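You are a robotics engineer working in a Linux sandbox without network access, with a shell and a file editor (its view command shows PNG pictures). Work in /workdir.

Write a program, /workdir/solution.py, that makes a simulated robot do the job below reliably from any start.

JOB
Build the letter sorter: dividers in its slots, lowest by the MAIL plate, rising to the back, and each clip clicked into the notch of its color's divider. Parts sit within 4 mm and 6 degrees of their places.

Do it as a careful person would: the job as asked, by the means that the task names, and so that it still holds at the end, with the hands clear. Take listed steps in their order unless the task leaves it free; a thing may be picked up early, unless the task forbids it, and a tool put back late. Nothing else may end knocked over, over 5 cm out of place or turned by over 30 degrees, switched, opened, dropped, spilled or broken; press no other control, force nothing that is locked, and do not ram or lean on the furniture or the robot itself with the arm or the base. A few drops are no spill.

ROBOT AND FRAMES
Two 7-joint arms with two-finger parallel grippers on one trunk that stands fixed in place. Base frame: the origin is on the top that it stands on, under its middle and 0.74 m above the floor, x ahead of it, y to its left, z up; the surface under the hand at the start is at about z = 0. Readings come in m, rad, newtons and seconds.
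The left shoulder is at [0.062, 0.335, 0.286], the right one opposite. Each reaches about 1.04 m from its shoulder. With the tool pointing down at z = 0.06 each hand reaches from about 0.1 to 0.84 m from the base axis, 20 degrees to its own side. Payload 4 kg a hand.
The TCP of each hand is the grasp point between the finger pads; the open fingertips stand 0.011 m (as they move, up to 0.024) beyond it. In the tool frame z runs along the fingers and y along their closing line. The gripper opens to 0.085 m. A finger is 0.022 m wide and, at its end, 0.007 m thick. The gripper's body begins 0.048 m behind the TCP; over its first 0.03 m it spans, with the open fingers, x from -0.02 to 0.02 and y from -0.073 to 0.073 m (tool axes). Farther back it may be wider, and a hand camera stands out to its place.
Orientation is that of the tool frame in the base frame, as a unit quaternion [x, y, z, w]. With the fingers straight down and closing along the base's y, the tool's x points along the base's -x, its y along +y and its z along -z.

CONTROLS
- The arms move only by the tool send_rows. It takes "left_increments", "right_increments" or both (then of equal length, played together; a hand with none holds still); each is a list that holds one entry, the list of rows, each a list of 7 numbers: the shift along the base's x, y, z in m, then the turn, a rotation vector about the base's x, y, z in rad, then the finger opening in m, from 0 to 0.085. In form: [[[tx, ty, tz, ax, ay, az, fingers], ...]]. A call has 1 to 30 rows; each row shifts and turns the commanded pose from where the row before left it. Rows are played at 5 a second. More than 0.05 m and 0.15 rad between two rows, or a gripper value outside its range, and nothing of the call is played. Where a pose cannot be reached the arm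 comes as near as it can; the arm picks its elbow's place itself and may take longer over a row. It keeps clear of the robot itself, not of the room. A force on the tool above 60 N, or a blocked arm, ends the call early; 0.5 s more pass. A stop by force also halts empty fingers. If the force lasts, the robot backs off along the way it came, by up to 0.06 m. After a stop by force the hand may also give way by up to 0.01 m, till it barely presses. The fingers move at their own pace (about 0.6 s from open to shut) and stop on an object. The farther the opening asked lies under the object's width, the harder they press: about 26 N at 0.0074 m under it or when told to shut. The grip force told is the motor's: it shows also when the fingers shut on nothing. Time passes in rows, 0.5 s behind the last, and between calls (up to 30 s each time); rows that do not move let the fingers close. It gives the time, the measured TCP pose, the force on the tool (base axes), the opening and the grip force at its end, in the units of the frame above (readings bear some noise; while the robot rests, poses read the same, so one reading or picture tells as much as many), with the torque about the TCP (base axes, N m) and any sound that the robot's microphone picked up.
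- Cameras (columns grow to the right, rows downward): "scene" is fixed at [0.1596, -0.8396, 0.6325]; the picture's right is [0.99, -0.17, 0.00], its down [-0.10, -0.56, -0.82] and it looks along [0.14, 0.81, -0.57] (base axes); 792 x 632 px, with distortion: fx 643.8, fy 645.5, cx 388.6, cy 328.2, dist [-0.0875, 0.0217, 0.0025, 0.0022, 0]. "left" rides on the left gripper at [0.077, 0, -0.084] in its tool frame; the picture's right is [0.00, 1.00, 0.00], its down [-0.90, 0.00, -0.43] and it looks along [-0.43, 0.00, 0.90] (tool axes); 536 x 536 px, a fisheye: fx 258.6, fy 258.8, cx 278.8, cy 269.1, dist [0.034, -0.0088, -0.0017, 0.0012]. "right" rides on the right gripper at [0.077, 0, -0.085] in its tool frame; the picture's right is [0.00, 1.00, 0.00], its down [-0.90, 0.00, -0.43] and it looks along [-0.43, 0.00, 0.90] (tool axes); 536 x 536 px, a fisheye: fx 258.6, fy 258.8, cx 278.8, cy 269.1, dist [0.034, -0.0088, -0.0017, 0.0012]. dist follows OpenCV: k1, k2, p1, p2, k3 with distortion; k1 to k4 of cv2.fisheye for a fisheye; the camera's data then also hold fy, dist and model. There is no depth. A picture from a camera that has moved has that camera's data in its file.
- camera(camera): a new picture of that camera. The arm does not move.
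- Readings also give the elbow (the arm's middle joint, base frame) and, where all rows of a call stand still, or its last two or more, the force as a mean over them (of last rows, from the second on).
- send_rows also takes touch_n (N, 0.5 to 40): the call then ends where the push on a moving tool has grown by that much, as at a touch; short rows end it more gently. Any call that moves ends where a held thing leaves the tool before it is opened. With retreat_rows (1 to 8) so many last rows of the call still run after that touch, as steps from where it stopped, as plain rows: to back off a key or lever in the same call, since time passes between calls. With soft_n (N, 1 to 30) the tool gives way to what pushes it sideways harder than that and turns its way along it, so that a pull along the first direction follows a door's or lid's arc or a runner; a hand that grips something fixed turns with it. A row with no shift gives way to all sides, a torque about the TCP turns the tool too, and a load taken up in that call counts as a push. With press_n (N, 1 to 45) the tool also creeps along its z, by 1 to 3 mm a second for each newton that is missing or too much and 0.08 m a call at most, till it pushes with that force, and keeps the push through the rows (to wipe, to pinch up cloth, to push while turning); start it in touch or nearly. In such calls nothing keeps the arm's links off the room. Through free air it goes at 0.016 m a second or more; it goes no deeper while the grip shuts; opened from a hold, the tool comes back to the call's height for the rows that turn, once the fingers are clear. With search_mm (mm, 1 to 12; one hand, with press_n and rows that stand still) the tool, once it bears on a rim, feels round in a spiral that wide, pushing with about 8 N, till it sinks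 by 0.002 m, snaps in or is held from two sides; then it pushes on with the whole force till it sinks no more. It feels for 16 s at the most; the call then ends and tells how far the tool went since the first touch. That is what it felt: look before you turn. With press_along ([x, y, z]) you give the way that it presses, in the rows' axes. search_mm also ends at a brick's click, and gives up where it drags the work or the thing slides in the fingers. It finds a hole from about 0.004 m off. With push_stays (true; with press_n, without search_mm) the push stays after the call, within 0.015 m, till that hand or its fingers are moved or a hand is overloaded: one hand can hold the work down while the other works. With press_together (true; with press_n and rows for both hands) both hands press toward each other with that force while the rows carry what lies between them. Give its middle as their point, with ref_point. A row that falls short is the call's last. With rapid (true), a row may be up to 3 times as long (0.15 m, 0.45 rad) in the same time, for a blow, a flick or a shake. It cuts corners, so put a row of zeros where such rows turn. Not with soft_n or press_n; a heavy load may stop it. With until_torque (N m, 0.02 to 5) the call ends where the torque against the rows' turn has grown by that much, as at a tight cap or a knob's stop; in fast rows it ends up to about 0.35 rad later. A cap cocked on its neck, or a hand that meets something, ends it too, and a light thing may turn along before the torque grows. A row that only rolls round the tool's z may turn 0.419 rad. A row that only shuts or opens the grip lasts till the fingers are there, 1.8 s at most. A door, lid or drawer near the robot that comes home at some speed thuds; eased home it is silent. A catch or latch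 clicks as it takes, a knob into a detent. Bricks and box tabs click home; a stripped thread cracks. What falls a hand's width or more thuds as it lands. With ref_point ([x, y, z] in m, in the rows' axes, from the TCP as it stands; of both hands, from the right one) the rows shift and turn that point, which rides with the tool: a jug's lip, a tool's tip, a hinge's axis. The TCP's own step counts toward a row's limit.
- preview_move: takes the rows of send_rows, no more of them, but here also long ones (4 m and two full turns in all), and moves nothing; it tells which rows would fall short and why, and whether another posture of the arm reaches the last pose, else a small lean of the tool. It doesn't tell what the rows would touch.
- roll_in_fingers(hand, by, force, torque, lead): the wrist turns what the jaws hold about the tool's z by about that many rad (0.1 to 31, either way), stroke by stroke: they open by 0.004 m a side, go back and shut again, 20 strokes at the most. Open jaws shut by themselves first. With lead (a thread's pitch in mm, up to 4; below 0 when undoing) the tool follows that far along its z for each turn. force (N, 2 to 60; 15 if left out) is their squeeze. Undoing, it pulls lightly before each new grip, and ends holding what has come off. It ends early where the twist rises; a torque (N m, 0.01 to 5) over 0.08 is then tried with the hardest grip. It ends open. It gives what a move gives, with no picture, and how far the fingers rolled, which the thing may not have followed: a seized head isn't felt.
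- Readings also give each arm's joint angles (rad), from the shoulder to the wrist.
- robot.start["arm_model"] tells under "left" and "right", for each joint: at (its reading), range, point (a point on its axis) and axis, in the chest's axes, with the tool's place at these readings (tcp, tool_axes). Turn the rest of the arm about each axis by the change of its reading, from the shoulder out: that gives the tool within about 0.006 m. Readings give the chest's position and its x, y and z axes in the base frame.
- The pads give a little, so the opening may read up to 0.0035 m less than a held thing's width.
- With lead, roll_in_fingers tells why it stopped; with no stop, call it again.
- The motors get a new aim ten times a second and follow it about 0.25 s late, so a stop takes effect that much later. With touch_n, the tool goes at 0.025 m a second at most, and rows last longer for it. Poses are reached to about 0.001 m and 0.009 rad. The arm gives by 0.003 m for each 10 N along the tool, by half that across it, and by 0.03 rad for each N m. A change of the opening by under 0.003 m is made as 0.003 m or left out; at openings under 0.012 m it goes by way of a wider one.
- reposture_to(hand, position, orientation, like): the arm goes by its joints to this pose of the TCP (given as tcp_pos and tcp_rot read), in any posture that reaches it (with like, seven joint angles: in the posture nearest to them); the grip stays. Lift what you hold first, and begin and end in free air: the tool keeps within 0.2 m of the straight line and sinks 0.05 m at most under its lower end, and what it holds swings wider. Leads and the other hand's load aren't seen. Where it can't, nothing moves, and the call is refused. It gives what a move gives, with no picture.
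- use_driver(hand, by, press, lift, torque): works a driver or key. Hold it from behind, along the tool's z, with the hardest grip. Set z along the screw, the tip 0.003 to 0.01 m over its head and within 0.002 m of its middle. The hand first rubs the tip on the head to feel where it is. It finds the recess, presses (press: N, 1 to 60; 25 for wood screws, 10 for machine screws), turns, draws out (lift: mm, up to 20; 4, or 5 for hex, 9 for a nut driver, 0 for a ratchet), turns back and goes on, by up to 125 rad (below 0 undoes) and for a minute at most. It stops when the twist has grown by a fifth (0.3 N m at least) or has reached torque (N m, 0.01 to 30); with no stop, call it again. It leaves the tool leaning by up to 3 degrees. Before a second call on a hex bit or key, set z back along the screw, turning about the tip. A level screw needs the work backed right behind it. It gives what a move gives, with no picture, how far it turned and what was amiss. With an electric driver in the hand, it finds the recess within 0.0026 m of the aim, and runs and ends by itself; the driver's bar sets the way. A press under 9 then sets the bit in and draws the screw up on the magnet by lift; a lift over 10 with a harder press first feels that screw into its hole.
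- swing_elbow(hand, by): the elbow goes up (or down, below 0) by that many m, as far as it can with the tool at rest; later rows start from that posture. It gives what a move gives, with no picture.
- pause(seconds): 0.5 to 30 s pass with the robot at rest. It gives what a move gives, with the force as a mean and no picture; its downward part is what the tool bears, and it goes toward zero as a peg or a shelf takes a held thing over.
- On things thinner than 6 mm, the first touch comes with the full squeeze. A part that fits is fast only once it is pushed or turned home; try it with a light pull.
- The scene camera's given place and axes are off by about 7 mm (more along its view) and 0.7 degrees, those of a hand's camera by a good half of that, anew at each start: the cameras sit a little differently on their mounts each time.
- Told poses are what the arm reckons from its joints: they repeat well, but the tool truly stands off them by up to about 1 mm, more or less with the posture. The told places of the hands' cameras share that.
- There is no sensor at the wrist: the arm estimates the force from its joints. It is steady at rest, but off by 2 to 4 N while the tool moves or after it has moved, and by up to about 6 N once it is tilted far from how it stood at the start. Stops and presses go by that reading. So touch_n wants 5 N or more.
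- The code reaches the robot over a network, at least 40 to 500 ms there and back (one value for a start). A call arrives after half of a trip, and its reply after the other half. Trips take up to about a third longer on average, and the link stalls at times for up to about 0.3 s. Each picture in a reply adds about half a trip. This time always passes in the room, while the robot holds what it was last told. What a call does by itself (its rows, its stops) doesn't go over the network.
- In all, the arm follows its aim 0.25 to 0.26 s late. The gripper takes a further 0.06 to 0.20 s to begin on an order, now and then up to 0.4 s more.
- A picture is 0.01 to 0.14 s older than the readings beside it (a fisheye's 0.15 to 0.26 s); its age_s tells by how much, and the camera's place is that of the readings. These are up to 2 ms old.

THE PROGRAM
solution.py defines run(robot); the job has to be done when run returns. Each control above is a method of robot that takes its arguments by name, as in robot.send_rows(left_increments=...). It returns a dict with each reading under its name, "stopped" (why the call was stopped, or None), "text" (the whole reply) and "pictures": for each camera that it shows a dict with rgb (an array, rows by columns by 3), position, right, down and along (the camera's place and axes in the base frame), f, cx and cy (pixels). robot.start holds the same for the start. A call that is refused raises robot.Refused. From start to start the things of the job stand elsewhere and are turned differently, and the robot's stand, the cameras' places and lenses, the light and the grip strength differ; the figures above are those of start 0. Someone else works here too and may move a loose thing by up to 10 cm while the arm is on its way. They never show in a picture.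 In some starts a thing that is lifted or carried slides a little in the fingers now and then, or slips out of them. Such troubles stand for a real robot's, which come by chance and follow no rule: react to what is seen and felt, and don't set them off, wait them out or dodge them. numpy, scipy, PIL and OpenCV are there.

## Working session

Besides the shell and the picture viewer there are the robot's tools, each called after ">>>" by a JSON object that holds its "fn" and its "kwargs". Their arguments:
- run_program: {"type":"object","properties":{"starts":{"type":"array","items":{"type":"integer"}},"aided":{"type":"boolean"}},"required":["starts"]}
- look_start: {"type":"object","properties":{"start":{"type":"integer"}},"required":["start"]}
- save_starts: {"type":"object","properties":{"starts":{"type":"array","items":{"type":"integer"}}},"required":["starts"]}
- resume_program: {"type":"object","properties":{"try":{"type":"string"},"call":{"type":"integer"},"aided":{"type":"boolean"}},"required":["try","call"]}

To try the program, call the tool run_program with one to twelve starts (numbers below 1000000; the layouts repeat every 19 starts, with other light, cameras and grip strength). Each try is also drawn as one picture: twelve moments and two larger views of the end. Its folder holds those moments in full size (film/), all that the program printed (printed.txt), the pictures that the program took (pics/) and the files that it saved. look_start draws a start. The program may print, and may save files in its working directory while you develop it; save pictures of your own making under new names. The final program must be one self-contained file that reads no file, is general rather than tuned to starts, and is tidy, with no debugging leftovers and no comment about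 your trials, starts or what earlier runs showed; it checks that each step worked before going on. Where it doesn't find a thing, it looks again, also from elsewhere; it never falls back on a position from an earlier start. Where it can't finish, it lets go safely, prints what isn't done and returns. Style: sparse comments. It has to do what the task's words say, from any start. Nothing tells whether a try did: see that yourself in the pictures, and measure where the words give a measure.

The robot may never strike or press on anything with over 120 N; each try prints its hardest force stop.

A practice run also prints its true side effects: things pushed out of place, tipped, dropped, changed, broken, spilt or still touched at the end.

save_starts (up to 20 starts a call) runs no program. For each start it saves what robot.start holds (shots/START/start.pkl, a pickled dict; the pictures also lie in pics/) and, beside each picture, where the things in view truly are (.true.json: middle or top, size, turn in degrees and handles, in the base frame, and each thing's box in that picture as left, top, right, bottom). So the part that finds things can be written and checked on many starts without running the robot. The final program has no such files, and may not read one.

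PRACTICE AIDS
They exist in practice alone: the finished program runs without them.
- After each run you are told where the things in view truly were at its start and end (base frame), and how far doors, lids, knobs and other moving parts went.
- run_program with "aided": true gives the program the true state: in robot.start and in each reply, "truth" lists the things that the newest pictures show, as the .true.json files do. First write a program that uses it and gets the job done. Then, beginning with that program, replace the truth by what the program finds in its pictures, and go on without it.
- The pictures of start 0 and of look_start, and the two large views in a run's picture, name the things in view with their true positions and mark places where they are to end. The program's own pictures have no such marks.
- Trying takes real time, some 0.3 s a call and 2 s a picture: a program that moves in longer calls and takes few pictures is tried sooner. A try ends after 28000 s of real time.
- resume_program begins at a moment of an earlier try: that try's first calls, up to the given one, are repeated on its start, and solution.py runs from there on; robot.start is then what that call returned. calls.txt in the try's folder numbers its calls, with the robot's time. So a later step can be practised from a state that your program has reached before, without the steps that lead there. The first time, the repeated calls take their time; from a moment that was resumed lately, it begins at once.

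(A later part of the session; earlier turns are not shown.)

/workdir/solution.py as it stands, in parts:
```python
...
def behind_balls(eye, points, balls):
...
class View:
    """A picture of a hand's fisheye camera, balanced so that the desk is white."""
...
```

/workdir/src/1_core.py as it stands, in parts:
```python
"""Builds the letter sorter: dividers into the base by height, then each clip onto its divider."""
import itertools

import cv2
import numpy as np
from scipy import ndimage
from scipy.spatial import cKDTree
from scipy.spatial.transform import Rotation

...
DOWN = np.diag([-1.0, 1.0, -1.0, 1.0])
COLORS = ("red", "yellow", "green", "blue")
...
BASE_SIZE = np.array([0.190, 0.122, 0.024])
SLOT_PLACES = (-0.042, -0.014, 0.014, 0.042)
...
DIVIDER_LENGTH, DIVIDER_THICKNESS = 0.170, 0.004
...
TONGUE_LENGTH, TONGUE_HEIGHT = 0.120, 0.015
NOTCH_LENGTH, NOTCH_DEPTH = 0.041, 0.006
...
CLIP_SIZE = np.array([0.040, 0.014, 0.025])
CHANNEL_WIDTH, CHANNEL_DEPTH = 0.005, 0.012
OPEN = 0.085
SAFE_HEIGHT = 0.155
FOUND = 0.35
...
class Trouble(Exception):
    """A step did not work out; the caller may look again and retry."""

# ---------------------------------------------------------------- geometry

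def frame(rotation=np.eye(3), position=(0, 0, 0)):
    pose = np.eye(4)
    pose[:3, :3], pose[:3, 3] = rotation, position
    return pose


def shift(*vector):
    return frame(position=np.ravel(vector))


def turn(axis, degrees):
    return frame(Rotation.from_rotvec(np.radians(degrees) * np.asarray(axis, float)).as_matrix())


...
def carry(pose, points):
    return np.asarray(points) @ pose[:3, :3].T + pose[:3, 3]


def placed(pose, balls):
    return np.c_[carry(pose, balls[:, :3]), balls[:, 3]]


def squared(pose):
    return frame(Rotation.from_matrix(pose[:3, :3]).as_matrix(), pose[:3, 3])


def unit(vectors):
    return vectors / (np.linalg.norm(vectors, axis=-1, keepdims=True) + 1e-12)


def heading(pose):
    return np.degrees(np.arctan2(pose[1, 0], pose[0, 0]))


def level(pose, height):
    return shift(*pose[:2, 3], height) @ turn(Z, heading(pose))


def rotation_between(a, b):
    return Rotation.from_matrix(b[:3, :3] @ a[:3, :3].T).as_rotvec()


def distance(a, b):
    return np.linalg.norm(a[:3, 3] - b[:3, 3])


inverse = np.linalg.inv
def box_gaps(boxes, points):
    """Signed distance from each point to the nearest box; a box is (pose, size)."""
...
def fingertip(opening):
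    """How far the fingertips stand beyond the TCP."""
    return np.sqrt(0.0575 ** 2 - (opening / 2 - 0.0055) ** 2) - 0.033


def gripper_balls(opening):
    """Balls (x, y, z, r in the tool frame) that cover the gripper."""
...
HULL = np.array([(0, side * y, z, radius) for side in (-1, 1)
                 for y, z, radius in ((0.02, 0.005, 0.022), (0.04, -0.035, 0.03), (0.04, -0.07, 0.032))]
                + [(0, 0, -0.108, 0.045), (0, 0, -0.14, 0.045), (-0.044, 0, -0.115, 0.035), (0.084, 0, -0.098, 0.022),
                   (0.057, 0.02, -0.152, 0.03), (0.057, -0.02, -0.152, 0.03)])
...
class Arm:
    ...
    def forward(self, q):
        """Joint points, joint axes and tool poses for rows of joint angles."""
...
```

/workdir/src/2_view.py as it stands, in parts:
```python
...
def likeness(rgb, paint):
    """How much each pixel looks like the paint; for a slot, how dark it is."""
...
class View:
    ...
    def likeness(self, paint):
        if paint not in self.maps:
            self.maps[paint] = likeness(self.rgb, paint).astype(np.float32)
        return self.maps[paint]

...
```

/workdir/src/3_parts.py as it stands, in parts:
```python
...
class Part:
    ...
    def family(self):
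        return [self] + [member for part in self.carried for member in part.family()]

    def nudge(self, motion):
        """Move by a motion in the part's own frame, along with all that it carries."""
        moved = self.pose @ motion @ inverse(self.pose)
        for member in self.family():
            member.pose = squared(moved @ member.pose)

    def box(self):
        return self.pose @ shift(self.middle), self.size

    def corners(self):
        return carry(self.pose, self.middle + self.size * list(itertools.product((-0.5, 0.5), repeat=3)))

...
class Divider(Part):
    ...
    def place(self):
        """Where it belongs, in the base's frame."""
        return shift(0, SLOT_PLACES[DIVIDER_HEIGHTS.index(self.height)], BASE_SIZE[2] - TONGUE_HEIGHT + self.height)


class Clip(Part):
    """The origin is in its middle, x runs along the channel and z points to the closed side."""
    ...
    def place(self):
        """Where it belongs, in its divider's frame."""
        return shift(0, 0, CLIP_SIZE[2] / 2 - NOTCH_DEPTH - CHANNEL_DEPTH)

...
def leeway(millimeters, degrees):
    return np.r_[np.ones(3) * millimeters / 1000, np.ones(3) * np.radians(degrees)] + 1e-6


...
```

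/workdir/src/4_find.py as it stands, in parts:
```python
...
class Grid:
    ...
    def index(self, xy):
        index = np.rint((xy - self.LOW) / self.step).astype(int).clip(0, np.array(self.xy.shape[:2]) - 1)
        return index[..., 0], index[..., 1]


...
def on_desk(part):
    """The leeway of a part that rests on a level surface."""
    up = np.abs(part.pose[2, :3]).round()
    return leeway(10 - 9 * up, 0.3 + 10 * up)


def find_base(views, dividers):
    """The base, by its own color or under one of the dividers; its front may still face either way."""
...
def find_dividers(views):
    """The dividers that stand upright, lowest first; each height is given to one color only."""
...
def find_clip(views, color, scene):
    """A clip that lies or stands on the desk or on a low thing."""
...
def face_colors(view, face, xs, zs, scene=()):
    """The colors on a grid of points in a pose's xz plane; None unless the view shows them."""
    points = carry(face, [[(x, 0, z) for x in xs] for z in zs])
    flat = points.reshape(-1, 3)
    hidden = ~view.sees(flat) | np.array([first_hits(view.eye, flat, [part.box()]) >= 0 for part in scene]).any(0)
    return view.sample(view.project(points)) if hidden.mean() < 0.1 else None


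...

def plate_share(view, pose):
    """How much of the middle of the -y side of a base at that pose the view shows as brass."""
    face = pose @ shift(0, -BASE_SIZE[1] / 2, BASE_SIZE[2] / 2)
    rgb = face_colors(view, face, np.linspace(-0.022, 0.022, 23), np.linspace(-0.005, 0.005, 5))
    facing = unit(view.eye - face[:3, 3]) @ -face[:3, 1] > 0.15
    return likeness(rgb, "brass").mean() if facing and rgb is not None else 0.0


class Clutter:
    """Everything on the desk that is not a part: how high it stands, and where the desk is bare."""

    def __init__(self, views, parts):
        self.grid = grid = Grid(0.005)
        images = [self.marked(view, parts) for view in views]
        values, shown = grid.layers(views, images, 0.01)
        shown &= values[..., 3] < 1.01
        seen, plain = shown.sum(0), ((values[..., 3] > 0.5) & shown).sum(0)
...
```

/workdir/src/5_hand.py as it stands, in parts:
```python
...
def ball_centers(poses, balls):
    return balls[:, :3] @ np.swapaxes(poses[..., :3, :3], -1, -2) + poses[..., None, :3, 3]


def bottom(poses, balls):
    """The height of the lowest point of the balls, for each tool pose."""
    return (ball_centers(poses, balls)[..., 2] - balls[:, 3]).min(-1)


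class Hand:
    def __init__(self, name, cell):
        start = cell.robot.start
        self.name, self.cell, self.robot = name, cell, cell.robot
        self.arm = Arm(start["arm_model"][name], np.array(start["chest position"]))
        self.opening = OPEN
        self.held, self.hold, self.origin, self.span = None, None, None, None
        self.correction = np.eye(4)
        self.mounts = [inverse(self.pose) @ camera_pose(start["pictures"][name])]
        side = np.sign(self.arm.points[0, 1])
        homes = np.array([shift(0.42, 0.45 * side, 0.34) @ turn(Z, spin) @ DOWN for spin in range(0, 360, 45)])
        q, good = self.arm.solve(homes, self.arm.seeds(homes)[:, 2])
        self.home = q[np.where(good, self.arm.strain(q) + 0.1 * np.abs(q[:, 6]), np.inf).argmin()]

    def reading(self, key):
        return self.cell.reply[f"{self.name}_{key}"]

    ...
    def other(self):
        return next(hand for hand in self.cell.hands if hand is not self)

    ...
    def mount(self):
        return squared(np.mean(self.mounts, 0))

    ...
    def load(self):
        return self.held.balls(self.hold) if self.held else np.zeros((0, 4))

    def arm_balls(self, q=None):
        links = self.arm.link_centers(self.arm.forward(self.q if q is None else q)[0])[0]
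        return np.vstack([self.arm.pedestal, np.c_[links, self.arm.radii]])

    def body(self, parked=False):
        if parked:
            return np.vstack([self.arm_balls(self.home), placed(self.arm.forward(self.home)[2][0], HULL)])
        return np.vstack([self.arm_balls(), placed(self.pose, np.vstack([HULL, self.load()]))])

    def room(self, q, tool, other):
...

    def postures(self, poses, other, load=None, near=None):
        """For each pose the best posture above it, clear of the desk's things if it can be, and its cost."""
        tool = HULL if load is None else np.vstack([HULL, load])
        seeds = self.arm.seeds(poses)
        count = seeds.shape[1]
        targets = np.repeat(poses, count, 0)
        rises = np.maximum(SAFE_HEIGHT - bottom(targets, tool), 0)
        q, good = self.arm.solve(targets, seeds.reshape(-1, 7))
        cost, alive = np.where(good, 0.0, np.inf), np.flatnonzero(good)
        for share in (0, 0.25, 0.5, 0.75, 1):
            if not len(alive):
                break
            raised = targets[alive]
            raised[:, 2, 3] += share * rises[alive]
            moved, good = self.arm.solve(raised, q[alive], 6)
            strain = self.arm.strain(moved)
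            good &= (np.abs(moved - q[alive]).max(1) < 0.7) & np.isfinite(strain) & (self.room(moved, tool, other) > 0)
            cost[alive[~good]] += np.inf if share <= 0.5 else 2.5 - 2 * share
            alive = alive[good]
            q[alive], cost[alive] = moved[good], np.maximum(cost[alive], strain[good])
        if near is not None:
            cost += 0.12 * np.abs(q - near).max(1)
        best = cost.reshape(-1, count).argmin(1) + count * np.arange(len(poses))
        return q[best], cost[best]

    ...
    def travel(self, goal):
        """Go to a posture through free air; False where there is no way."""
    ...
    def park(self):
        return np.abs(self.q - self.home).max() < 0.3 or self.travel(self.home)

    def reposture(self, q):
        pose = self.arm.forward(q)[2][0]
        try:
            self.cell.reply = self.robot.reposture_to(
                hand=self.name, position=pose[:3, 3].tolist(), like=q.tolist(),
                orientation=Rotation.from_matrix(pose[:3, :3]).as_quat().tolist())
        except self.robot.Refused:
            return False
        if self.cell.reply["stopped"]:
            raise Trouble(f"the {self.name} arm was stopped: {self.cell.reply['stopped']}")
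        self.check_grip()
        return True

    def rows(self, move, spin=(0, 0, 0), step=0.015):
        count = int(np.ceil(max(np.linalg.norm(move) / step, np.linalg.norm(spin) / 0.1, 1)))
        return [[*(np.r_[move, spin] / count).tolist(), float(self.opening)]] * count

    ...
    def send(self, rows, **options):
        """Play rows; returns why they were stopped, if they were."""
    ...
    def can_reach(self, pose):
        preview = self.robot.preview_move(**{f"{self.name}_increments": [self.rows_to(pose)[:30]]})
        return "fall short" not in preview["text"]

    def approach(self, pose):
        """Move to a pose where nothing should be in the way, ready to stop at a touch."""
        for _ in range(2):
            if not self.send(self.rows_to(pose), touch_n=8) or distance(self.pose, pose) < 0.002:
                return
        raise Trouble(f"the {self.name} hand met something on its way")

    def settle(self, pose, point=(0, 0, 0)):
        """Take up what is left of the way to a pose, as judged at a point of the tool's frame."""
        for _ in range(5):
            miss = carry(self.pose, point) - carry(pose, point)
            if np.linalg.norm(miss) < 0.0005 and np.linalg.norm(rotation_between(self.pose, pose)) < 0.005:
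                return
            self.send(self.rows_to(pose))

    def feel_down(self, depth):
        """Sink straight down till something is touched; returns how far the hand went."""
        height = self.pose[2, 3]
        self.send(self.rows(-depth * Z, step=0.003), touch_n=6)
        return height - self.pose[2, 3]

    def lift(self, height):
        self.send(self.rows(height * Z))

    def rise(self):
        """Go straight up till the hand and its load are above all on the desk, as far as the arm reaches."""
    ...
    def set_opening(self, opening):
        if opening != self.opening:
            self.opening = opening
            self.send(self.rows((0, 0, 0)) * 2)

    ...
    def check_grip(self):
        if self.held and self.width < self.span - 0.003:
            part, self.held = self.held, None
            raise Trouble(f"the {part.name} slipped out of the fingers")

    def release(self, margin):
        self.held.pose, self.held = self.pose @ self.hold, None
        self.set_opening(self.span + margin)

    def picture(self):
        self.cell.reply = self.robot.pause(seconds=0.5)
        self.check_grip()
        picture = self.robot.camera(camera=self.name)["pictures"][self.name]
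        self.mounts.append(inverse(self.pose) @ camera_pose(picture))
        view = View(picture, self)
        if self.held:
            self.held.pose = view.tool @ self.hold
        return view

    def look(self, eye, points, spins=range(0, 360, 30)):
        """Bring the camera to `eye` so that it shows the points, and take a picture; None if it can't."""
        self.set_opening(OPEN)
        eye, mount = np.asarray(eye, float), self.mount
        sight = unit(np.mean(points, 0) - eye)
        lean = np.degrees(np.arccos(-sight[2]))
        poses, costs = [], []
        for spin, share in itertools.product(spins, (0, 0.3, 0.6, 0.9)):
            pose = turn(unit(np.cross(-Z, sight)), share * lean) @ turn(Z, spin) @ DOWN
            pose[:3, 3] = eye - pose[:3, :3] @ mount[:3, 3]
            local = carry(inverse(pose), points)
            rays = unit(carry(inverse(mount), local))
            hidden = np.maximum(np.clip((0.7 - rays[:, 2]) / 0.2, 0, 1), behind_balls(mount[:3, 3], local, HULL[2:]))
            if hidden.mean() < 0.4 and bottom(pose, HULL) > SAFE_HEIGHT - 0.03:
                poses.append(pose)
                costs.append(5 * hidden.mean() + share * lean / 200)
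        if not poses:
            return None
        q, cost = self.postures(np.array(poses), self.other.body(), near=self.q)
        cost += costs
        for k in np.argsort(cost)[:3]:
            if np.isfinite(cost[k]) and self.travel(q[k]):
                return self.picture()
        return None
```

```bash
cd /workdir; python - <<'E'
s=open('src/5_hand.py').read()
s=s.replace('''        if parked:
            return np.vstack([self.arm_balls(self.home), placed(self.arm.forward(self.home)[2][0], HULL)])
        return np.vstack([self.arm_balls(), placed(self.pose, np.vstack([HULL, self.load()]))])
''','''        """Balls that the other arm keeps away from."""
        q, pose = (self.home, self.arm.forward(self.home)[2][0]) if parked else (self.q, self.pose)
        return np.vstack([self.arm_balls(q), placed(pose, np.vstack([HULL, self.load()]) + (0, 0, 0, 0.02))])
''')
s=s.replace('''    def postures(self, poses, other, load=None, near=None):
        """For each pose the best posture above it, clear of the desk's things if it can be, and its cost."""
        tool = HULL if load is None else np.vstack([HULL, load])
        seeds''','''    def postures(self, poses, other, lift=0.0, near=None):
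        """For each pose the best posture above it, clear of the desk's things if it can be, and its cost."""
        seeds''')
s=s.replace("rises = np.maximum(SAFE_HEIGHT - bottom(targets, tool), 0)","rises = np.maximum(SAFE_HEIGHT - bottom(targets, HULL), lift)")
s=s.replace("(self.room(moved, tool, other) > 0)\n            cost","(self.room(moved, HULL, other) > 0)\n            cost")
s=s.replace("            hidden = np.maximum(np.clip((0.7 - rays[:, 2]) / 0.2, 0, 1), behind_balls(mount[:3, 3], local, HULL[2:]))","            hidden = np.maximum(np.clip((0.7 - rays[:, 2]) / 0.2, 0, 1), behind_balls(mount[:3, 3], local, tool))")
s=s.replace("eye, mount = np.asarray(eye, float), self.mount","eye, mount, tool = np.asarray(eye, float), self.mount, gripper_balls(OPEN)")
s=s.replace('''            self.check_grip()
            if self.cell.reply["stopped"]:
                return''','''            self.snapped |= "snap" in self.cell.reply["text"]
            self.check_grip()
            if self.cell.reply["stopped"]:
                return''')
s=s.replace('''        self.correction = np.eye(4)
''','''        self.correction, self.calibrated, self.snapped = np.eye(4), False, False
''')
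s=s.replace('''        self.held.pose, self.held = self.pose @ self.hold, None
''','''        self.held.put(self.pose @ self.hold)
        self.held = None
''').replace("            self.held.pose = view.tool @ self.hold","            self.held.put(view.tool @ self.hold)")
s=s.replace('''    def lift(self, height):''','''    def press(self, forces):
        """Push straight down, harder each time, till a snap is heard."""
        for force in forces:
            if not self.snapped:
                self.send(self.rows((0, 0, 0)) * 8, press_n=force, press_along=[0, 0, -1])

    def hover(self, poses, lift=0.0):
        """Go above the handiest of the tool poses."""
        if not self.other.park():
            raise Trouble(f"the {self.other.name} arm is in the way")
        q, cost = self.postures(np.array(poses), self.other.body(), lift, near=self.q)
        if not any(np.isfinite(cost[k]) and self.travel(q[k]) for k in np.argsort(cost)):
            raise Trouble(f"the {self.name} hand finds no way to its goal")

    def lift(self, height):''')
open('src/5_hand.py','w').write(s)

s=open('src/3_parts.py').read()
s=s.replace('''    def nudge(self, motion):
        """Move by a motion in the part's own frame, along with all that it carries."""
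        moved = self.pose @ motion @ inverse(self.pose)
        for member in self.family():
            member.pose = squared(moved @ member.pose)
''','''    def put(self, pose):
        """Move to a pose, along with all that it carries."""
        moved = pose @ inverse(self.pose)
        for member in self.family():
            member.pose = squared(moved @ member.pose)

    def nudge(self, motion):
        self.put(self.pose @ motion)

    def seats(self, carrier):
        """The two poses, half a turn apart, in which it sits on its carrier."""
        return np.array([carrier.pose @ self.place() @ turn(Z, spin) for spin in (0, 180)])

    def seat(self, carrier):
        return max(self.seats(carrier), key=lambda pose: pose[:3, 0] @ self.pose[:3, 0])

    def is_home(self, carrier):
        seat = self.seat(carrier)
        return distance(self.pose, seat) < 0.003 and np.linalg.norm(rotation_between(self.pose, seat)) < 0.07
''')
open('src/3_parts.py','w').write(s)

s=open('src/4_find.py').read()
a=s.index('def plate_share'); b=s.index('class Clutter')
s=s[:a]+'''def plate_vote(view, pose):
    """Above 0 where the view shows brass on the -y side of a base at that pose, below 0 where it shows none."""
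    face = pose @ shift(0, -BASE_SIZE[1] / 2, BASE_SIZE[2] / 2)
    rgb = face_colors(view, face, np.linspace(-0.022, 0.022, 23), np.linspace(-0.005, 0.005, 5))
    facing = unit(view.eye - face[:3, 3]) @ -face[:3, 1] > 0.15
    return likeness(rgb, "brass").mean() - 0.25 if facing and rgb is not None else 0.0


'''+s[b:]
open('src/4_find.py','w').write(s)
s=open('src/1_core.py').read()
s=s.replace("import itertools\n","import itertools\nfrom collections import namedtuple\n").replace("from scipy.spatial import cKDTree\n","")
s=s.replace('''

# ---------------------------------------------------------------- geometry''','''

class Lost(Trouble):
    """The sorter is not where it was."""


# ---------------------------------------------------------------- geometry''')
open('src/1_core.py','w').write(s)
E
cat > src/6_grasps.py <<'E'


# ---------------------------------------------------------------- choosing grasps

Grasp = namedtuple("Grasp", "pose span cost")
Plan = namedtuple("Plan", "cost hand grasp hover goal")


def pinch(tip, spin, tilt, span, cost, rest=np.eye(4)):
    """A grasp from above with the fingertips' middle at `tip`; `rest` is the part's turn from a level frame."""
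    pose = shift(tip) @ turn(Z, spin) @ turn(Y, tilt) @ DOWN @ shift(0, 0, -fingertip(span))
    return Grasp(inverse(rest) @ pose, span, cost)


def corner_drop(tilt):
    """How far a tilted finger's lower corner hangs below the middle of its tip."""
    return FINGER_WIDTH / 2 * abs(np.sin(np.radians(tilt)))


LYING = turn(X, 90)
DIVIDER_GRASPS = [pinch((along, 0, -depth), spin, tilt, DIVIDER_THICKNESS, 14 * abs(along) + abs(tilt) / 60 + extra)
                  for along in (0, -0.034, 0.034, -0.05, 0.05, -0.066, 0.066) for spin in (0, 180)
                  for tilt in (0, -12, 12, -24, 24, -36, 36) for depth, extra in ((0.029, 0), (0.021, 0.2))]
TOP_GRASPS = [pinch((0, 0, -0.001), spin, tilt, CLIP_SIZE[1], abs(tilt) / 25)
              for spin in (0, 180) for tilt in (0, -10, 10, -20, 20)]
PUSHES = [pinch((0, 0, CLIP_SIZE[2] / 2), spin, 0, 0.0, 0) for spin in (0, 180)]
# Taken by its ends with the hand leaning to the closed side, a lying clip can be set upright by a quarter turn.
UPRIGHT_GRASPS = [pinch((0, 0.009 - corner_drop(90 - tilt), corner_drop(tilt) - 0.005), 90 * side, -tilt * side,
                        CLIP_SIZE[0], 0, LYING) for side in (-1, 1) for tilt in (38, 45, 52)]


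def shifting_grasps(stands):
    rest, width, height = (np.eye(4), *CLIP_SIZE[1:]) if stands else (LYING, *CLIP_SIZE[:0:-1])
    return [pinch((0, 0, corner_drop(tilt) + 0.003 - height / 2), spin, tilt, CLIP_SIZE[0] if spin % 180 else width,
                  abs(tilt) / 100, rest) for spin in range(0, 360, 90) for tilt in (0, -15, 15, -30, 30)]


class Planner:
    """Weighs the ways to take a part and bring it somewhere."""

    def __init__(self, cell, part):
        self.cell, self.part = cell, part

    def crowding(self, tools, opening, but):
        """A cost for how near the gripper comes to other things as it sinks to each pose."""
        balls = gripper_balls(opening)
        centers = ball_centers(tools, balls)
        cost = 25 * np.clip(0.035 - bottom(tools, HULL[HULL[:, 2] < -0.08]), 0, None)
        parts, clutter = np.full((2, len(tools)), np.inf)
        for height in (0, 0.01, 0.02, 0.035, 0.05, 0.07, 0.09, 0.11):
            parts = np.minimum(parts, (self.cell.part_gaps(centers + height * Z, but) - balls[:, 3]).min(1))
            clutter = np.minimum(clutter, (self.cell.clutter.gaps(centers + height * Z) - balls[:, 3]).min(1))
        cost += 120 * np.clip(0.008 - parts, 0, None) + 100 * np.clip(0.018 - clutter, 0, None)
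        return np.where((parts > 0.0005) & (clutter > -0.008) & (bottom(tools, balls) > 0.0005), cost, np.inf)

    def costs(self, poses, grasps, but=()):
        """The cost and the posture above for each hand, pose of the part and grasp."""
        tools = np.array(poses)[:, None] @ np.array([grasp.pose for grasp in grasps])
        spans = np.array([grasp.span for grasp in grasps])
        crowding = np.zeros(tools.shape[:2])
        for span in set(spans):
            chosen = tools[:, spans == span].reshape(-1, 4, 4)
            crowding[:, spans == span] = self.crowding(chosen, span + SPARE, [self.part, *but]).reshape(len(poses), -1)
        free = np.isfinite(crowding)
        cost, hovers = np.full((2, *free.shape), np.inf), np.zeros((2, *free.shape, 7))
        lift = SAFE_HEIGHT - (poses[0][2, 3] + self.part.middle[2] - self.part.size[2] / 2)
        for k, hand in enumerate(self.cell.hands if free.any() else ()):
            hovers[k, free], cost[k, free] = hand.postures(tools[free], hand.other.body(parked=True), lift)
        return cost + crowding, hovers

    def plans(self, grasps, goals, onward=0.0, but=()):
        """The plans, cheapest first; `onward` is what it costs to go on from each goal."""
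        take, hovers = self.costs([self.part.pose], grasps, but)
        usable = np.flatnonzero(np.isfinite(take[:, 0]).any(0))
        worthy = np.flatnonzero(np.isfinite(onward + np.zeros(len(goals))))
        if not len(usable) or not len(worthy):
            return []
        total = self.costs(goals[worthy], [grasps[k] for k in usable], but)[0] + take[:, :, usable]
        total += (onward + np.zeros(len(goals)))[worthy, None]
        plans = [Plan(total[h, :, column].min() + grasps[k].cost, hand, grasps[k], hovers[h, 0, k],
                      goals[worthy[total[h, :, column].argmin()]])
                 for h, hand in enumerate(self.cell.hands) for column, k in enumerate(usable)]
        return sorted((plan for plan in plans if np.isfinite(plan.cost)), key=lambda plan: plan.cost)

    def readiness(self, poses, grasps):
        return (self.costs(poses, grasps)[0] + [grasp.cost for grasp in grasps]).min((0, 2))

    def spots(self, stands, count):
        rest = shift(0, 0, CLIP_SIZE[2] / 2) if stands else shift(0, 0, CLIP_SIZE[1] / 2) @ LYING
        others = [part for part in self.cell.parts() if part is not self.part]
        return np.array([shift(*spot, 0) @ turn(Z, yaw) @ rest for yaw in range(0, 360, 30)
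                         for spot in self.cell.clutter.spots(self.part.pose[:3, 3], others, count)])

    def clip_plans(self, divider):
        """A standing clip goes to its divider and a lying one upright, unless it had better be shifted first."""
        clip = self.part
        for count in (5, 16):
            goals = self.spots(True, count)
            if clip.stands:
                plans = self.plans(TOP_GRASPS, clip.seats(divider), but=[divider])
            else:
                plans = self.plans(UPRIGHT_GRASPS, goals, self.readiness(goals, TOP_GRASPS)) if len(goals) else []
            if len(goals) and (not plans or plans[0].cost > 2):
                goals = self.spots(clip.stands, count)
                onward = 2 + self.readiness(goals, TOP_GRASPS if clip.stands else UPRIGHT_GRASPS)
                plans += self.plans(shifting_grasps(clip.stands), goals, onward)
            if plans:
                break
        return sorted(plans, key=lambda plan: plan.cost)
E
cat > src/7_job.py <<'E'


# ---------------------------------------------------------------- the job

SURVEY_EYES = {"right": ((0.45, -0.42), (0.25, -0.42), (0.3, -0.25), (0.45, -0.14), (0.19, -0.1)),
               "left": ((0.45, 0.42), (0.27, 0.38), (0.45, 0.16), (0.2, 0.1))}
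SURVEY_DETOURS = ((0, 0), (0.02, 0.04), (-0.02, -0.04), (0.04, -0.03), (-0.03, 0.03))
CALIBRATION_EYES = (((0, -0.11, 0.2), 0), ((-0.06, 0, 0.2), -90), ((0.02, 0.12, 0.19), 180), ((0.06, 0, 0.2), 90))
SIDESTEPS = (0, 0, 0.001, -0.001, 0.002, -0.002)
ROUNDS = 14


class Cell:
    """The robot, what it knows of the desk, and the steps of the job."""

    def __init__(self, robot):
        self.robot, self.reply = robot, robot.start
        self.hands = [Hand("right", self), Hand("left", self)]
        self.base, self.front, self.clutter = None, None, None
        self.dividers, self.clips = [], {}

    def parts(self):
        return [part for part in (self.base, *self.dividers, *self.clips.values()) if part]

    def part_gaps(self, points, but=()):
        return box_gaps([part.box() for part in self.parts() if part not in but], points)

    def gaps(self, points):
        gaps = self.part_gaps(points, [part for hand in self.hands if hand.held for part in hand.held.family()])
        return np.minimum(gaps, self.clutter.gaps(points)) if self.clutter else gaps

    def undone(self):
        """What the last survey and the steps since have left to do."""
        seated = {divider.color: divider for divider in self.base.carried} if self.base else {}
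        clipped = {color for color, divider in seated.items() if any(c.is_home(divider) for c in divider.carried)}
        return ([f"the {color} divider is not in its slot" for color in COLORS if color not in seated]
                + [f"the {color} clip is not clicked on" for color in COLORS if color not in clipped])

    # ------------------------------------------------------------ looking

    def overview(self, hand, eyes, detour):
        views = []
        for x, y in np.add(eyes, SURVEY_DETOURS[detour % len(SURVEY_DETOURS)]):
            patch = [(across, y + along, 0.03) for across in (0.16, 0.28, 0.4) for along in (-0.2, -0.07, 0.07, 0.2)]
            views.append(hand.look((x, y, 0.35), patch))
        hand.park()
        return [view for view in views if view]

    def survey(self, detour):
        """Look over the desk and take all that is known about it from these pictures."""
        self.hands[1].park()
        views = [view for hand in self.hands for view in self.overview(hand, SURVEY_EYES[hand.name], detour)]
        self.base, self.dividers, self.clips = None, [], {}
        if self.front is None:
            self.calibrate(views)
        self.dividers = find_dividers(views)
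        self.find_sorter(views, self.dividers)
        for divider in self.dividers:
            if divider.is_home(self.base):
                self.base.take(divider)
            clip = Clip(divider.color, np.eye(4))
            clip.put(clip.seat(divider) @ shift(0, 0, 0.002))
            if fit(views, [clip], self.parts(), {clip: leeway((3, 1, 4), (1, 3, 1))}, 6)[0] > 0.5:
                divider.carried.append(clip)
                self.clips[divider.color] = clip
        for color in COLORS:
            self.clips[color] = self.clips.get(color) or find_clip(views, color, self.parts())
        self.clutter = Clutter(views, self.parts())

    def find_sorter(self, views, dividers):
        base = find_base(views, dividers)
        if not base:
            raise Trouble("the base is not to be seen")
        if base.pose[:3, 1] @ (-X if self.front is None else self.front) > 0:
            base.nudge(turn(Z, 180))
        self.base = base

    def calibrate(self, survey_views):
        """Find how each camera really sits on its hand, and which side of the base bears the MAIL plate."""
        self.find_sorter(survey_views, [])
        base, votes = self.base, 0
        slots = [(x, y, BASE_SIZE[2]) for x in (-0.06, 0, 0.06) for y in SLOT_PLACES]
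        for hand in self.hands:
            views = [hand.look(carry(base.pose, eye), carry(base.pose, slots), heading(base.pose) + np.arange(60, 121, 30) + spin)
                     for eye, spin in CALIBRATION_EYES]
            views = [view for view in views if view]
            hand.park()
            hand.correction = np.eye(4)
            free = {base: leeway((10, 10, 0.2), (0, 0, 5)), hand: leeway(5, 0.5)}
            base.put(level(base.pose, 0))
            fit(views, [base], [], free, 16)
            share = fit(views, [base], [], free | {view: leeway(0.3, 0.05) for view in views}, 4, ["slot"])[0]
            if len(views) < 2 or share < 0.7:
                raise Trouble("the base moved while it was measured")
            votes += sum(plate_vote(view, base.pose) - plate_vote(view, base.pose @ turn(Z, 180)) for view in views)
        if abs(votes) < 0.2:
            raise Trouble("the MAIL plate is not to be seen")
        self.front = -np.sign(votes) * base.pose[:3, 1]

    def locate(self, hand, part, room):
        if fit([hand.picture()], [part], self.parts(), {part: room}, 14)[0] < FOUND:
            raise Trouble(f"the {part.name} is not where it was")

    def locate_sorter(self, view, side=None):
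        """Match the sorter to a hand's view and, if given, to the other hand's view from the side."""
        views, free = [view], {self.base: leeway((8, 8, 0.7), (0, 0, 3))}
        if side:
            views.append(side)
            free[side] = leeway(0.7, 0.1)
        members = [self.base, *self.base.carried]
        fit(views, members, self.parts(), free, 12)
        free.update({divider: leeway((0.5, 1.5, 0.1), (0.3, 0, 0.4)) for divider in self.base.carried})
        if np.mean(fit(views, members, self.parts(), free, 6)) < FOUND:
            raise Lost("the sorter is not where it was")

    def locate_held(self, hand, views, slide):
        """Find how the part sits in the fingers, where it may have slid or swung; the hand's own view comes first."""
        part, tool = hand.held, views[0].tool
        grip = shift(0, 0, 0.012)
        results = []
        for down, swing in ((0, 0), (slide, 0), (0, 10), (0, -10), (slide, 20), (slide, -20), (2 * slide, 0)):
            part.put(tool @ grip @ shift(0, 0, down) @ turn(Y, swing) @ inverse(grip) @ hand.hold)
            share = fit(views, [part], self.parts(), {part: leeway((8, 0.5, 8), (0.1, 10, 0.3))}, 14)[0]
            results.append((share, inverse(tool) @ part.pose))
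            if share > 0.7:
                break
        share, hold = max(results, key=lambda result: result[0])
        if share < FOUND:
            raise Trouble(f"the {part.name} is not to be seen in the fingers")
        hand.hold = hold
        part.put(tool @ hold)

    def side_view(self, hand, part):
        """The free hand's view of a held part and of the slot below it."""
        base = self.base.pose
        away = np.sign(base[0, 1])
        beside = np.sign(base[1, 0] * hand.arm.points[0, 1])
        points = np.vstack([part.corners(), carry(base, [(x, 0, BASE_SIZE[2]) for x in (-0.07, 0.07)])])
        for along, out, up in ((0.04, 0.2, 0.19), (0.1, 0.21, 0.2), (0.05, 0.26, 0.22), (0.14, 0.26, 0.24)):
            view = hand.look(carry(base, (beside * along, away * out, up)), points)
            if view:
                return view
        raise Trouble(f"the {hand.name} hand finds no place to watch from")

    # ------------------------------------------------------------ handling

    def pick(self, part, plans, room):
        """Take a part by the first plan that works out, and lift it clear."""
        for plan in plans[:6]:
            hand = plan.hand
            hand.set_opening(plan.grasp.span + SPARE)
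            if hand.other.park() and hand.travel(plan.hover):
                self.locate(hand, part, room)
                if hand.can_reach(part.pose @ plan.grasp.pose):
                    break
        else:
            raise Trouble(f"no hand can take the {part.name}")
        clear = part.corners()[:, 2].max() + 0.008 - bottom(part.pose @ plan.grasp.pose, gripper_balls(hand.opening))
        hand.approach(shift(0, 0, clear) @ part.pose @ plan.grasp.pose)
        self.locate(hand, part, room)
        hand.settle(shift(0, 0, clear) @ part.pose @ plan.grasp.pose)
        hand.approach(part.pose @ plan.grasp.pose)
        hand.settle(part.pose @ plan.grasp.pose)
        hand.grip(part, plan.grasp.span)
        hand.rise()
        return plan

    def set_down(self, hand, goal):
        """Put the held part on the desk, or back where it came from, with the tool at the goal."""
        hand.hover([goal], SAFE_HEIGHT - bottom(goal, hand.load()))
        hand.approach(shift(0, 0, 0.03) @ goal)
        hand.settle(shift(0, 0, 0.03) @ goal)
        hand.feel_down(0.04)
        hand.release(SPARE)
        hand.rise()

    def over_seat(self, hand, carrier, aside, height):
        """The tool pose that puts the held part over its seat."""
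        hand.held.put(hand.pose @ hand.hold)
        return shift(aside * self.base.pose[:3, 1] + height * Z) @ hand.held.seat(carrier) @ inverse(hand.hold)

    def bring(self, hand, carrier):
        """Carry the held part above its seat; a sorter that was moved meanwhile is looked for anew."""
        for detour in range(3):
            seats = hand.held.seats(carrier)
            hand.hover(seats @ inverse(hand.hold), SAFE_HEIGHT - bottom(seats[0] @ inverse(hand.hold), hand.load()))
            try:
                return self.locate_sorter(hand.picture())
            except Lost:
                hand.park()
                self.follow_sorter(hand.other, detour)
        raise Trouble("the sorter is not to be found again")

    def follow_sorter(self, hand, detour):
        x, y = self.base.pose[:2, 3]
        views = self.overview(hand, [(x + 0.22, y - 0.08), (x + 0.22, y + 0.08), (x + 0.05, y), (x - 0.03, y)], detour)
        seated = [divider.color for divider in self.base.carried]
        base = find_base(views, [divider for divider in find_dividers(views) if divider.color in seated])
        if base:
            self.base.put(base.pose @ turn(Z, 180 * (base.pose[:3, 1] @ self.front > 0)))

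    def seat_divider(self, divider):
        plans = Planner(self, divider).plans(DIVIDER_GRASPS, divider.seats(self.base))
        hand = self.pick(divider, plans, leeway((2, 8, 0.5), (0.2, 0.2, 4))).hand
        self.bring(hand, self.base)
        side = None
        for aside in SIDESTEPS:
            hand.approach(self.over_seat(hand, self.base, 0.011, TONGUE_HEIGHT + 0.02))
            side = hand.other.picture() if side else self.side_view(hand.other, divider)
            own = hand.picture()
            self.locate_sorter(own, side)
            self.locate_held(hand, [own, side], 0.01)
            hand.approach(self.over_seat(hand, self.base, aside, TONGUE_HEIGHT + 0.006))
            hand.settle(self.over_seat(hand, self.base, aside, TONGUE_HEIGHT + 0.0025),
                        carry(hand.hold, (0, 0, -divider.height)))
            if hand.feel_down(TONGUE_HEIGHT + 0.008) > TONGUE_HEIGHT - 0.001:
                break
            hand.lift(0.015)
        else:
            raise Trouble(f"the {divider.name} does not go into its slot")
        hand.release(0.01)
        hand.other.park()
        hand.rise()
        divider.put(divider.seat(self.base))
        self.base.take(divider)

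    def mount_clip(self, clip, divider):
        for _ in range(5):
            room = on_desk(clip)
            plan = self.pick(clip, Planner(self, clip).clip_plans(divider), room)
            if clip in divider.carried:
                divider.carried.remove(clip)
            if plan.goal[2, 3] > BASE_SIZE[2]:
                return self.click_on(plan.hand, clip, divider)
            self.set_down(plan.hand, plan.goal @ inverse(plan.hand.hold))
            clip.put(plan.goal @ shift(0, 0, 0))
        raise Trouble(f"the {clip.name} does not come upright")

    def click_on(self, hand, clip, divider):
        sleeve = NOTCH_DEPTH + CHANNEL_DEPTH
        self.bring(hand, divider)
        hand.snapped = False
        for aside in SIDESTEPS:
            hand.approach(self.over_seat(hand, divider, 0, sleeve + 0.01))
            view = hand.picture()
            self.locate_held(hand, [view], 0.005)
            self.locate_sorter(view)
            hand.settle(self.over_seat(hand, divider, aside, sleeve + 0.002))
            if hand.feel_down(sleeve + 0.003) > CHANNEL_DEPTH - 0.003:
                break
            hand.lift(0.008)
        else:
            raise Trouble(f"the {clip.name} does not go onto its divider")
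        hand.press((17, 23, 29))
        hand.release(0.006)
        hand.rise()
        divider.carried.append(clip)
        if not hand.snapped:
            raise Trouble(f"the {clip.name} did not click")
        clip.put(clip.seat(divider))

    def push_home(self, clip, divider):
        """Push with shut fingers on a clip that sits over its notch but has not clicked."""
        hand = self.hands[0]
        hand.set_opening(0.0)
        hand.hover([clip.pose @ push.pose for push in PUSHES])
        self.locate_sorter(hand.picture())
        goal = max((level(clip.pose, clip.pose[2, 3] + 0.005) @ push.pose for push in PUSHES),
                   key=lambda pose: pose[:3, 0] @ hand.pose[:3, 0])
        hand.approach(goal)
        hand.settle(goal)
        hand.snapped = False
        hand.feel_down(0.012)
        hand.press((18, 27, 36))
        hand.rise()

    def back_off(self):
        """Put down what is held and bring both hands clear."""
        for hand in sorted(self.hands, key=lambda hand: hand.held is not None):
            try:
                hand.rise()
                if hand.held:
                    self.set_down(hand, hand.origin)
                hand.park()
            except Trouble as trouble:
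                print(f"While backing off: {trouble}.")

    def work(self):
        """Do what the last survey leaves to do; the clips wait till a survey shows all dividers in place."""
        if len(self.dividers) < len(COLORS):
            raise Trouble("not all dividers are to be seen")
        loose = [divider for divider in self.dividers if divider not in self.base.carried]
        for divider in loose:
            self.seat_divider(divider)
        for divider in () if loose else self.dividers:
            clip = self.clips[divider.color]
            if not clip:
                raise Trouble(f"the {divider.color} clip is not to be seen")
            if clip not in divider.carried or np.linalg.norm((clip.pose - clip.seat(divider))[:2, 3]) > 0.0025:
                self.mount_clip(clip, divider)
            elif not clip.is_home(divider):
                self.push_home(clip, divider)


def run(robot):
    cell = Cell(robot)
    for detour in range(ROUNDS):
        try:
            cell.survey(detour)
            if not cell.undone():
                print("The letter sorter is built.")
                return
            cell.work()
        except Trouble as trouble:
            print(f"Looking again: {trouble}.")
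        cell.back_off()
    print("Not done: " + ("; ".join(cell.undone()) or "the last check") + ".")
E
sed -i 's/^SAFE_HEIGHT = 0.155/FINGER_WIDTH = 0.022\nSPARE = 0.014\nSAFE_HEIGHT = 0.155/' src/1_core.py
cat > dev/tail.py <<'E'


# ---- development logging
import pickle, time, traceback, os
np.set_printoptions(precision=2, suppress=True, linewidth=200)
LOG = []
def six(p): return np.r_[p[:3,3]*1000,np.degrees(Rotation.from_matrix(p[:3,:3]).as_rotvec())]
_vi = View.__init__
def _view_init(self, picture, hand):
    _vi(self, picture, hand); self.n = len(LOG)
    LOG.append(dict(pic=picture, hand=hand.name, reply={k: v for k, v in hand.cell.reply.items() if k not in ('pictures','text','truth')}, corr=hand.correction.copy(), mounts=list(hand.mounts)))
View.__init__ = _view_init
FITS = []
def state(p): return (type(p).__name__, getattr(p,'color',None), getattr(p,'height',None), p.pose.copy(), [c.name for c in p.carried])
_fit = fit
QUIET = [0]
def fit(views, parts, scene, free, reach=10, paints=None):
    before = [p.pose.copy() for p in parts]
    rec = dict(views=[v.n for v in views], parts=[state(p) for p in parts], scene=[state(p) for p in scene], corr={v.hand.name: v.hand.correction.copy() for v in views})
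    r = _fit(views, parts, scene, free, reach, paints)
    if not QUIET[0]:
        rec['after'] = [state(p) for p in parts]; rec['offsets']=[v.offset.copy() for v in views]; FITS.append(rec)
        print('      fit#%d' % (len(FITS)-1), [v.n for v in views], '; '.join('%s %.2f %s' % (p.name, s, np.round(six(inverse(b) @ p.pose),1).tolist()) for p, s, b in zip(parts, r, before)))
    return r
def wrap(cls, name, quiet=False, show=None):
    f = getattr(cls, name)
    def g(self, *a, **k):
        cell = self if isinstance(self, Cell) else self.cell
        t0, c0 = cell.reply['t'], time.process_time()
        if show is None: print('%6.0f %s %s' % (t0, name, ' '.join(getattr(x, 'name', '') for x in a if hasattr(x, 'name'))))
        QUIET[0] += quiet
        try: r = f(self, *a, **k)
        finally: QUIET[0] -= quiet
        if show: show(self, a, r, time.process_time() - c0)
        return r
    setattr(cls, name, g)
def show_survey(c, a, r, cpu):
    print('%6.0f surveyed cpu %.0f views..%d' % (c.reply['t'], cpu, len(LOG)-1), 'corr', [np.round(six(h.correction),1).tolist() for h in c.hands])
    for p in c.parts(): print('       ', p.name, getattr(p,'height',''), np.round(p.pose[:3,3]*1000,1), 'yaw %.1f' % heading(p.pose), 'up', p.pose[2,:3], [x.name for x in p.carried])
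def show_plans(s, a, r, cpu):
    print('       plans %d cpu %.1f' % (len(r), cpu), [(round(p.cost,2), p.hand.name, np.round(six(p.grasp.pose)[:3]).tolist(), round(float(np.degrees(np.arccos(-(s.part.pose@p.grasp.pose)[2,2]))))), np.round(p.goal[:3,3],2).tolist()) for p in r[:1]])
def show_feel(h, a, r, cpu): print('       feel %.1f of %.1f' % (r*1000, a[0]*1000), h.reading('wrist_force'), 'snap' if h.snapped else '')
def show_settle(h, a, r, cpu): print('       settle', np.round(six(inverse(a[0]) @ h.pose),1).tolist())
def show_look(h, a, r, cpu):
    if r is None: print('       no look', h.name, np.round(a[0],2))
def show_press(h, a, r, cpu): print('       press', h.snapped, h.reading('wrist_force'))
def show_grip(h, a, r, cpu): print('       grip', h.name, h.width, h.reading('gripper_force'), h.reading('wrist_force'))
def show_travel(h, a, r, cpu):
    if not r: print('       no travel', h.name, np.round(h.q,2), np.round(a[0],2))
def show_reposture(h, a, r, cpu):
    if not r: print('       refused', h.name, np.round(a[0],2))
    elif np.abs(h.q-a[0]).max()>0.15: print('       other posture', h.name, np.round(a[0],2), h.q)
def show_reach(h, a, r, cpu):
    if not r: print('       cannot reach')
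for n in ('seat_divider','mount_clip','click_on','push_home','set_down','back_off','follow_sorter','bring'): wrap(Cell, n)
wrap(Cell, 'survey', True, show_survey)
wrap(Planner, 'plans', False, show_plans)
for n, s in dict(feel_down=show_feel, settle=show_settle, look=show_look, press=show_press, grip=show_grip, travel=show_travel, reposture=show_reposture, can_reach=show_reach).items(): wrap(Hand, n, False, s)
_run = run
def run(robot):
    try: _run(robot)
    finally:
        pickle.dump(dict(start={k: v for k, v in robot.start.items() if k != 'text'}, views=LOG, fits=FITS), open('log.pkl', 'wb'))
        print('cpu', time.process_time())
E
cat > dev/build.sh <<'E'
#!/bin/bash
cd /workdir
if [ "$1" = final ]; then cat src/*.py > solution.py; else cat src/*.py dev/tail.py > solution.py; fi
[ -n "$2" ] && echo "$2" >> solution.py
python -c "import runpy; runpy.run_path('solution.py')" && wc -l solution.py
E
chmod +x dev/build.sh; dev/build.sh dev "ROUNDS=4"
```

```text
Traceback (most recent call last):
  File "<string>", line 1, in <module>
    import runpy; runpy.run_path('solution.py')
                  ~~~~~~~~~~~~~~^^^^^^^^^^^^^^^
  File "solution.py", line 1516
    print('       plans %d cpu %.1f' % (len(r), cpu), [(round(p.cost,2), p.hand.name, np.round(six(p.grasp.pose)[:3]).tolist(), round(float(np.degrees(np.arccos(-(s.part.pose@p.grasp.pose)[2,2]))))), np.round(p.goal[:3,3],2).tolist()) for p in r[:1]])
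                                                                                                                                                                                                                                         ^
SyntaxError: closing parenthesis ')' does not match opening parenthesis '['
```

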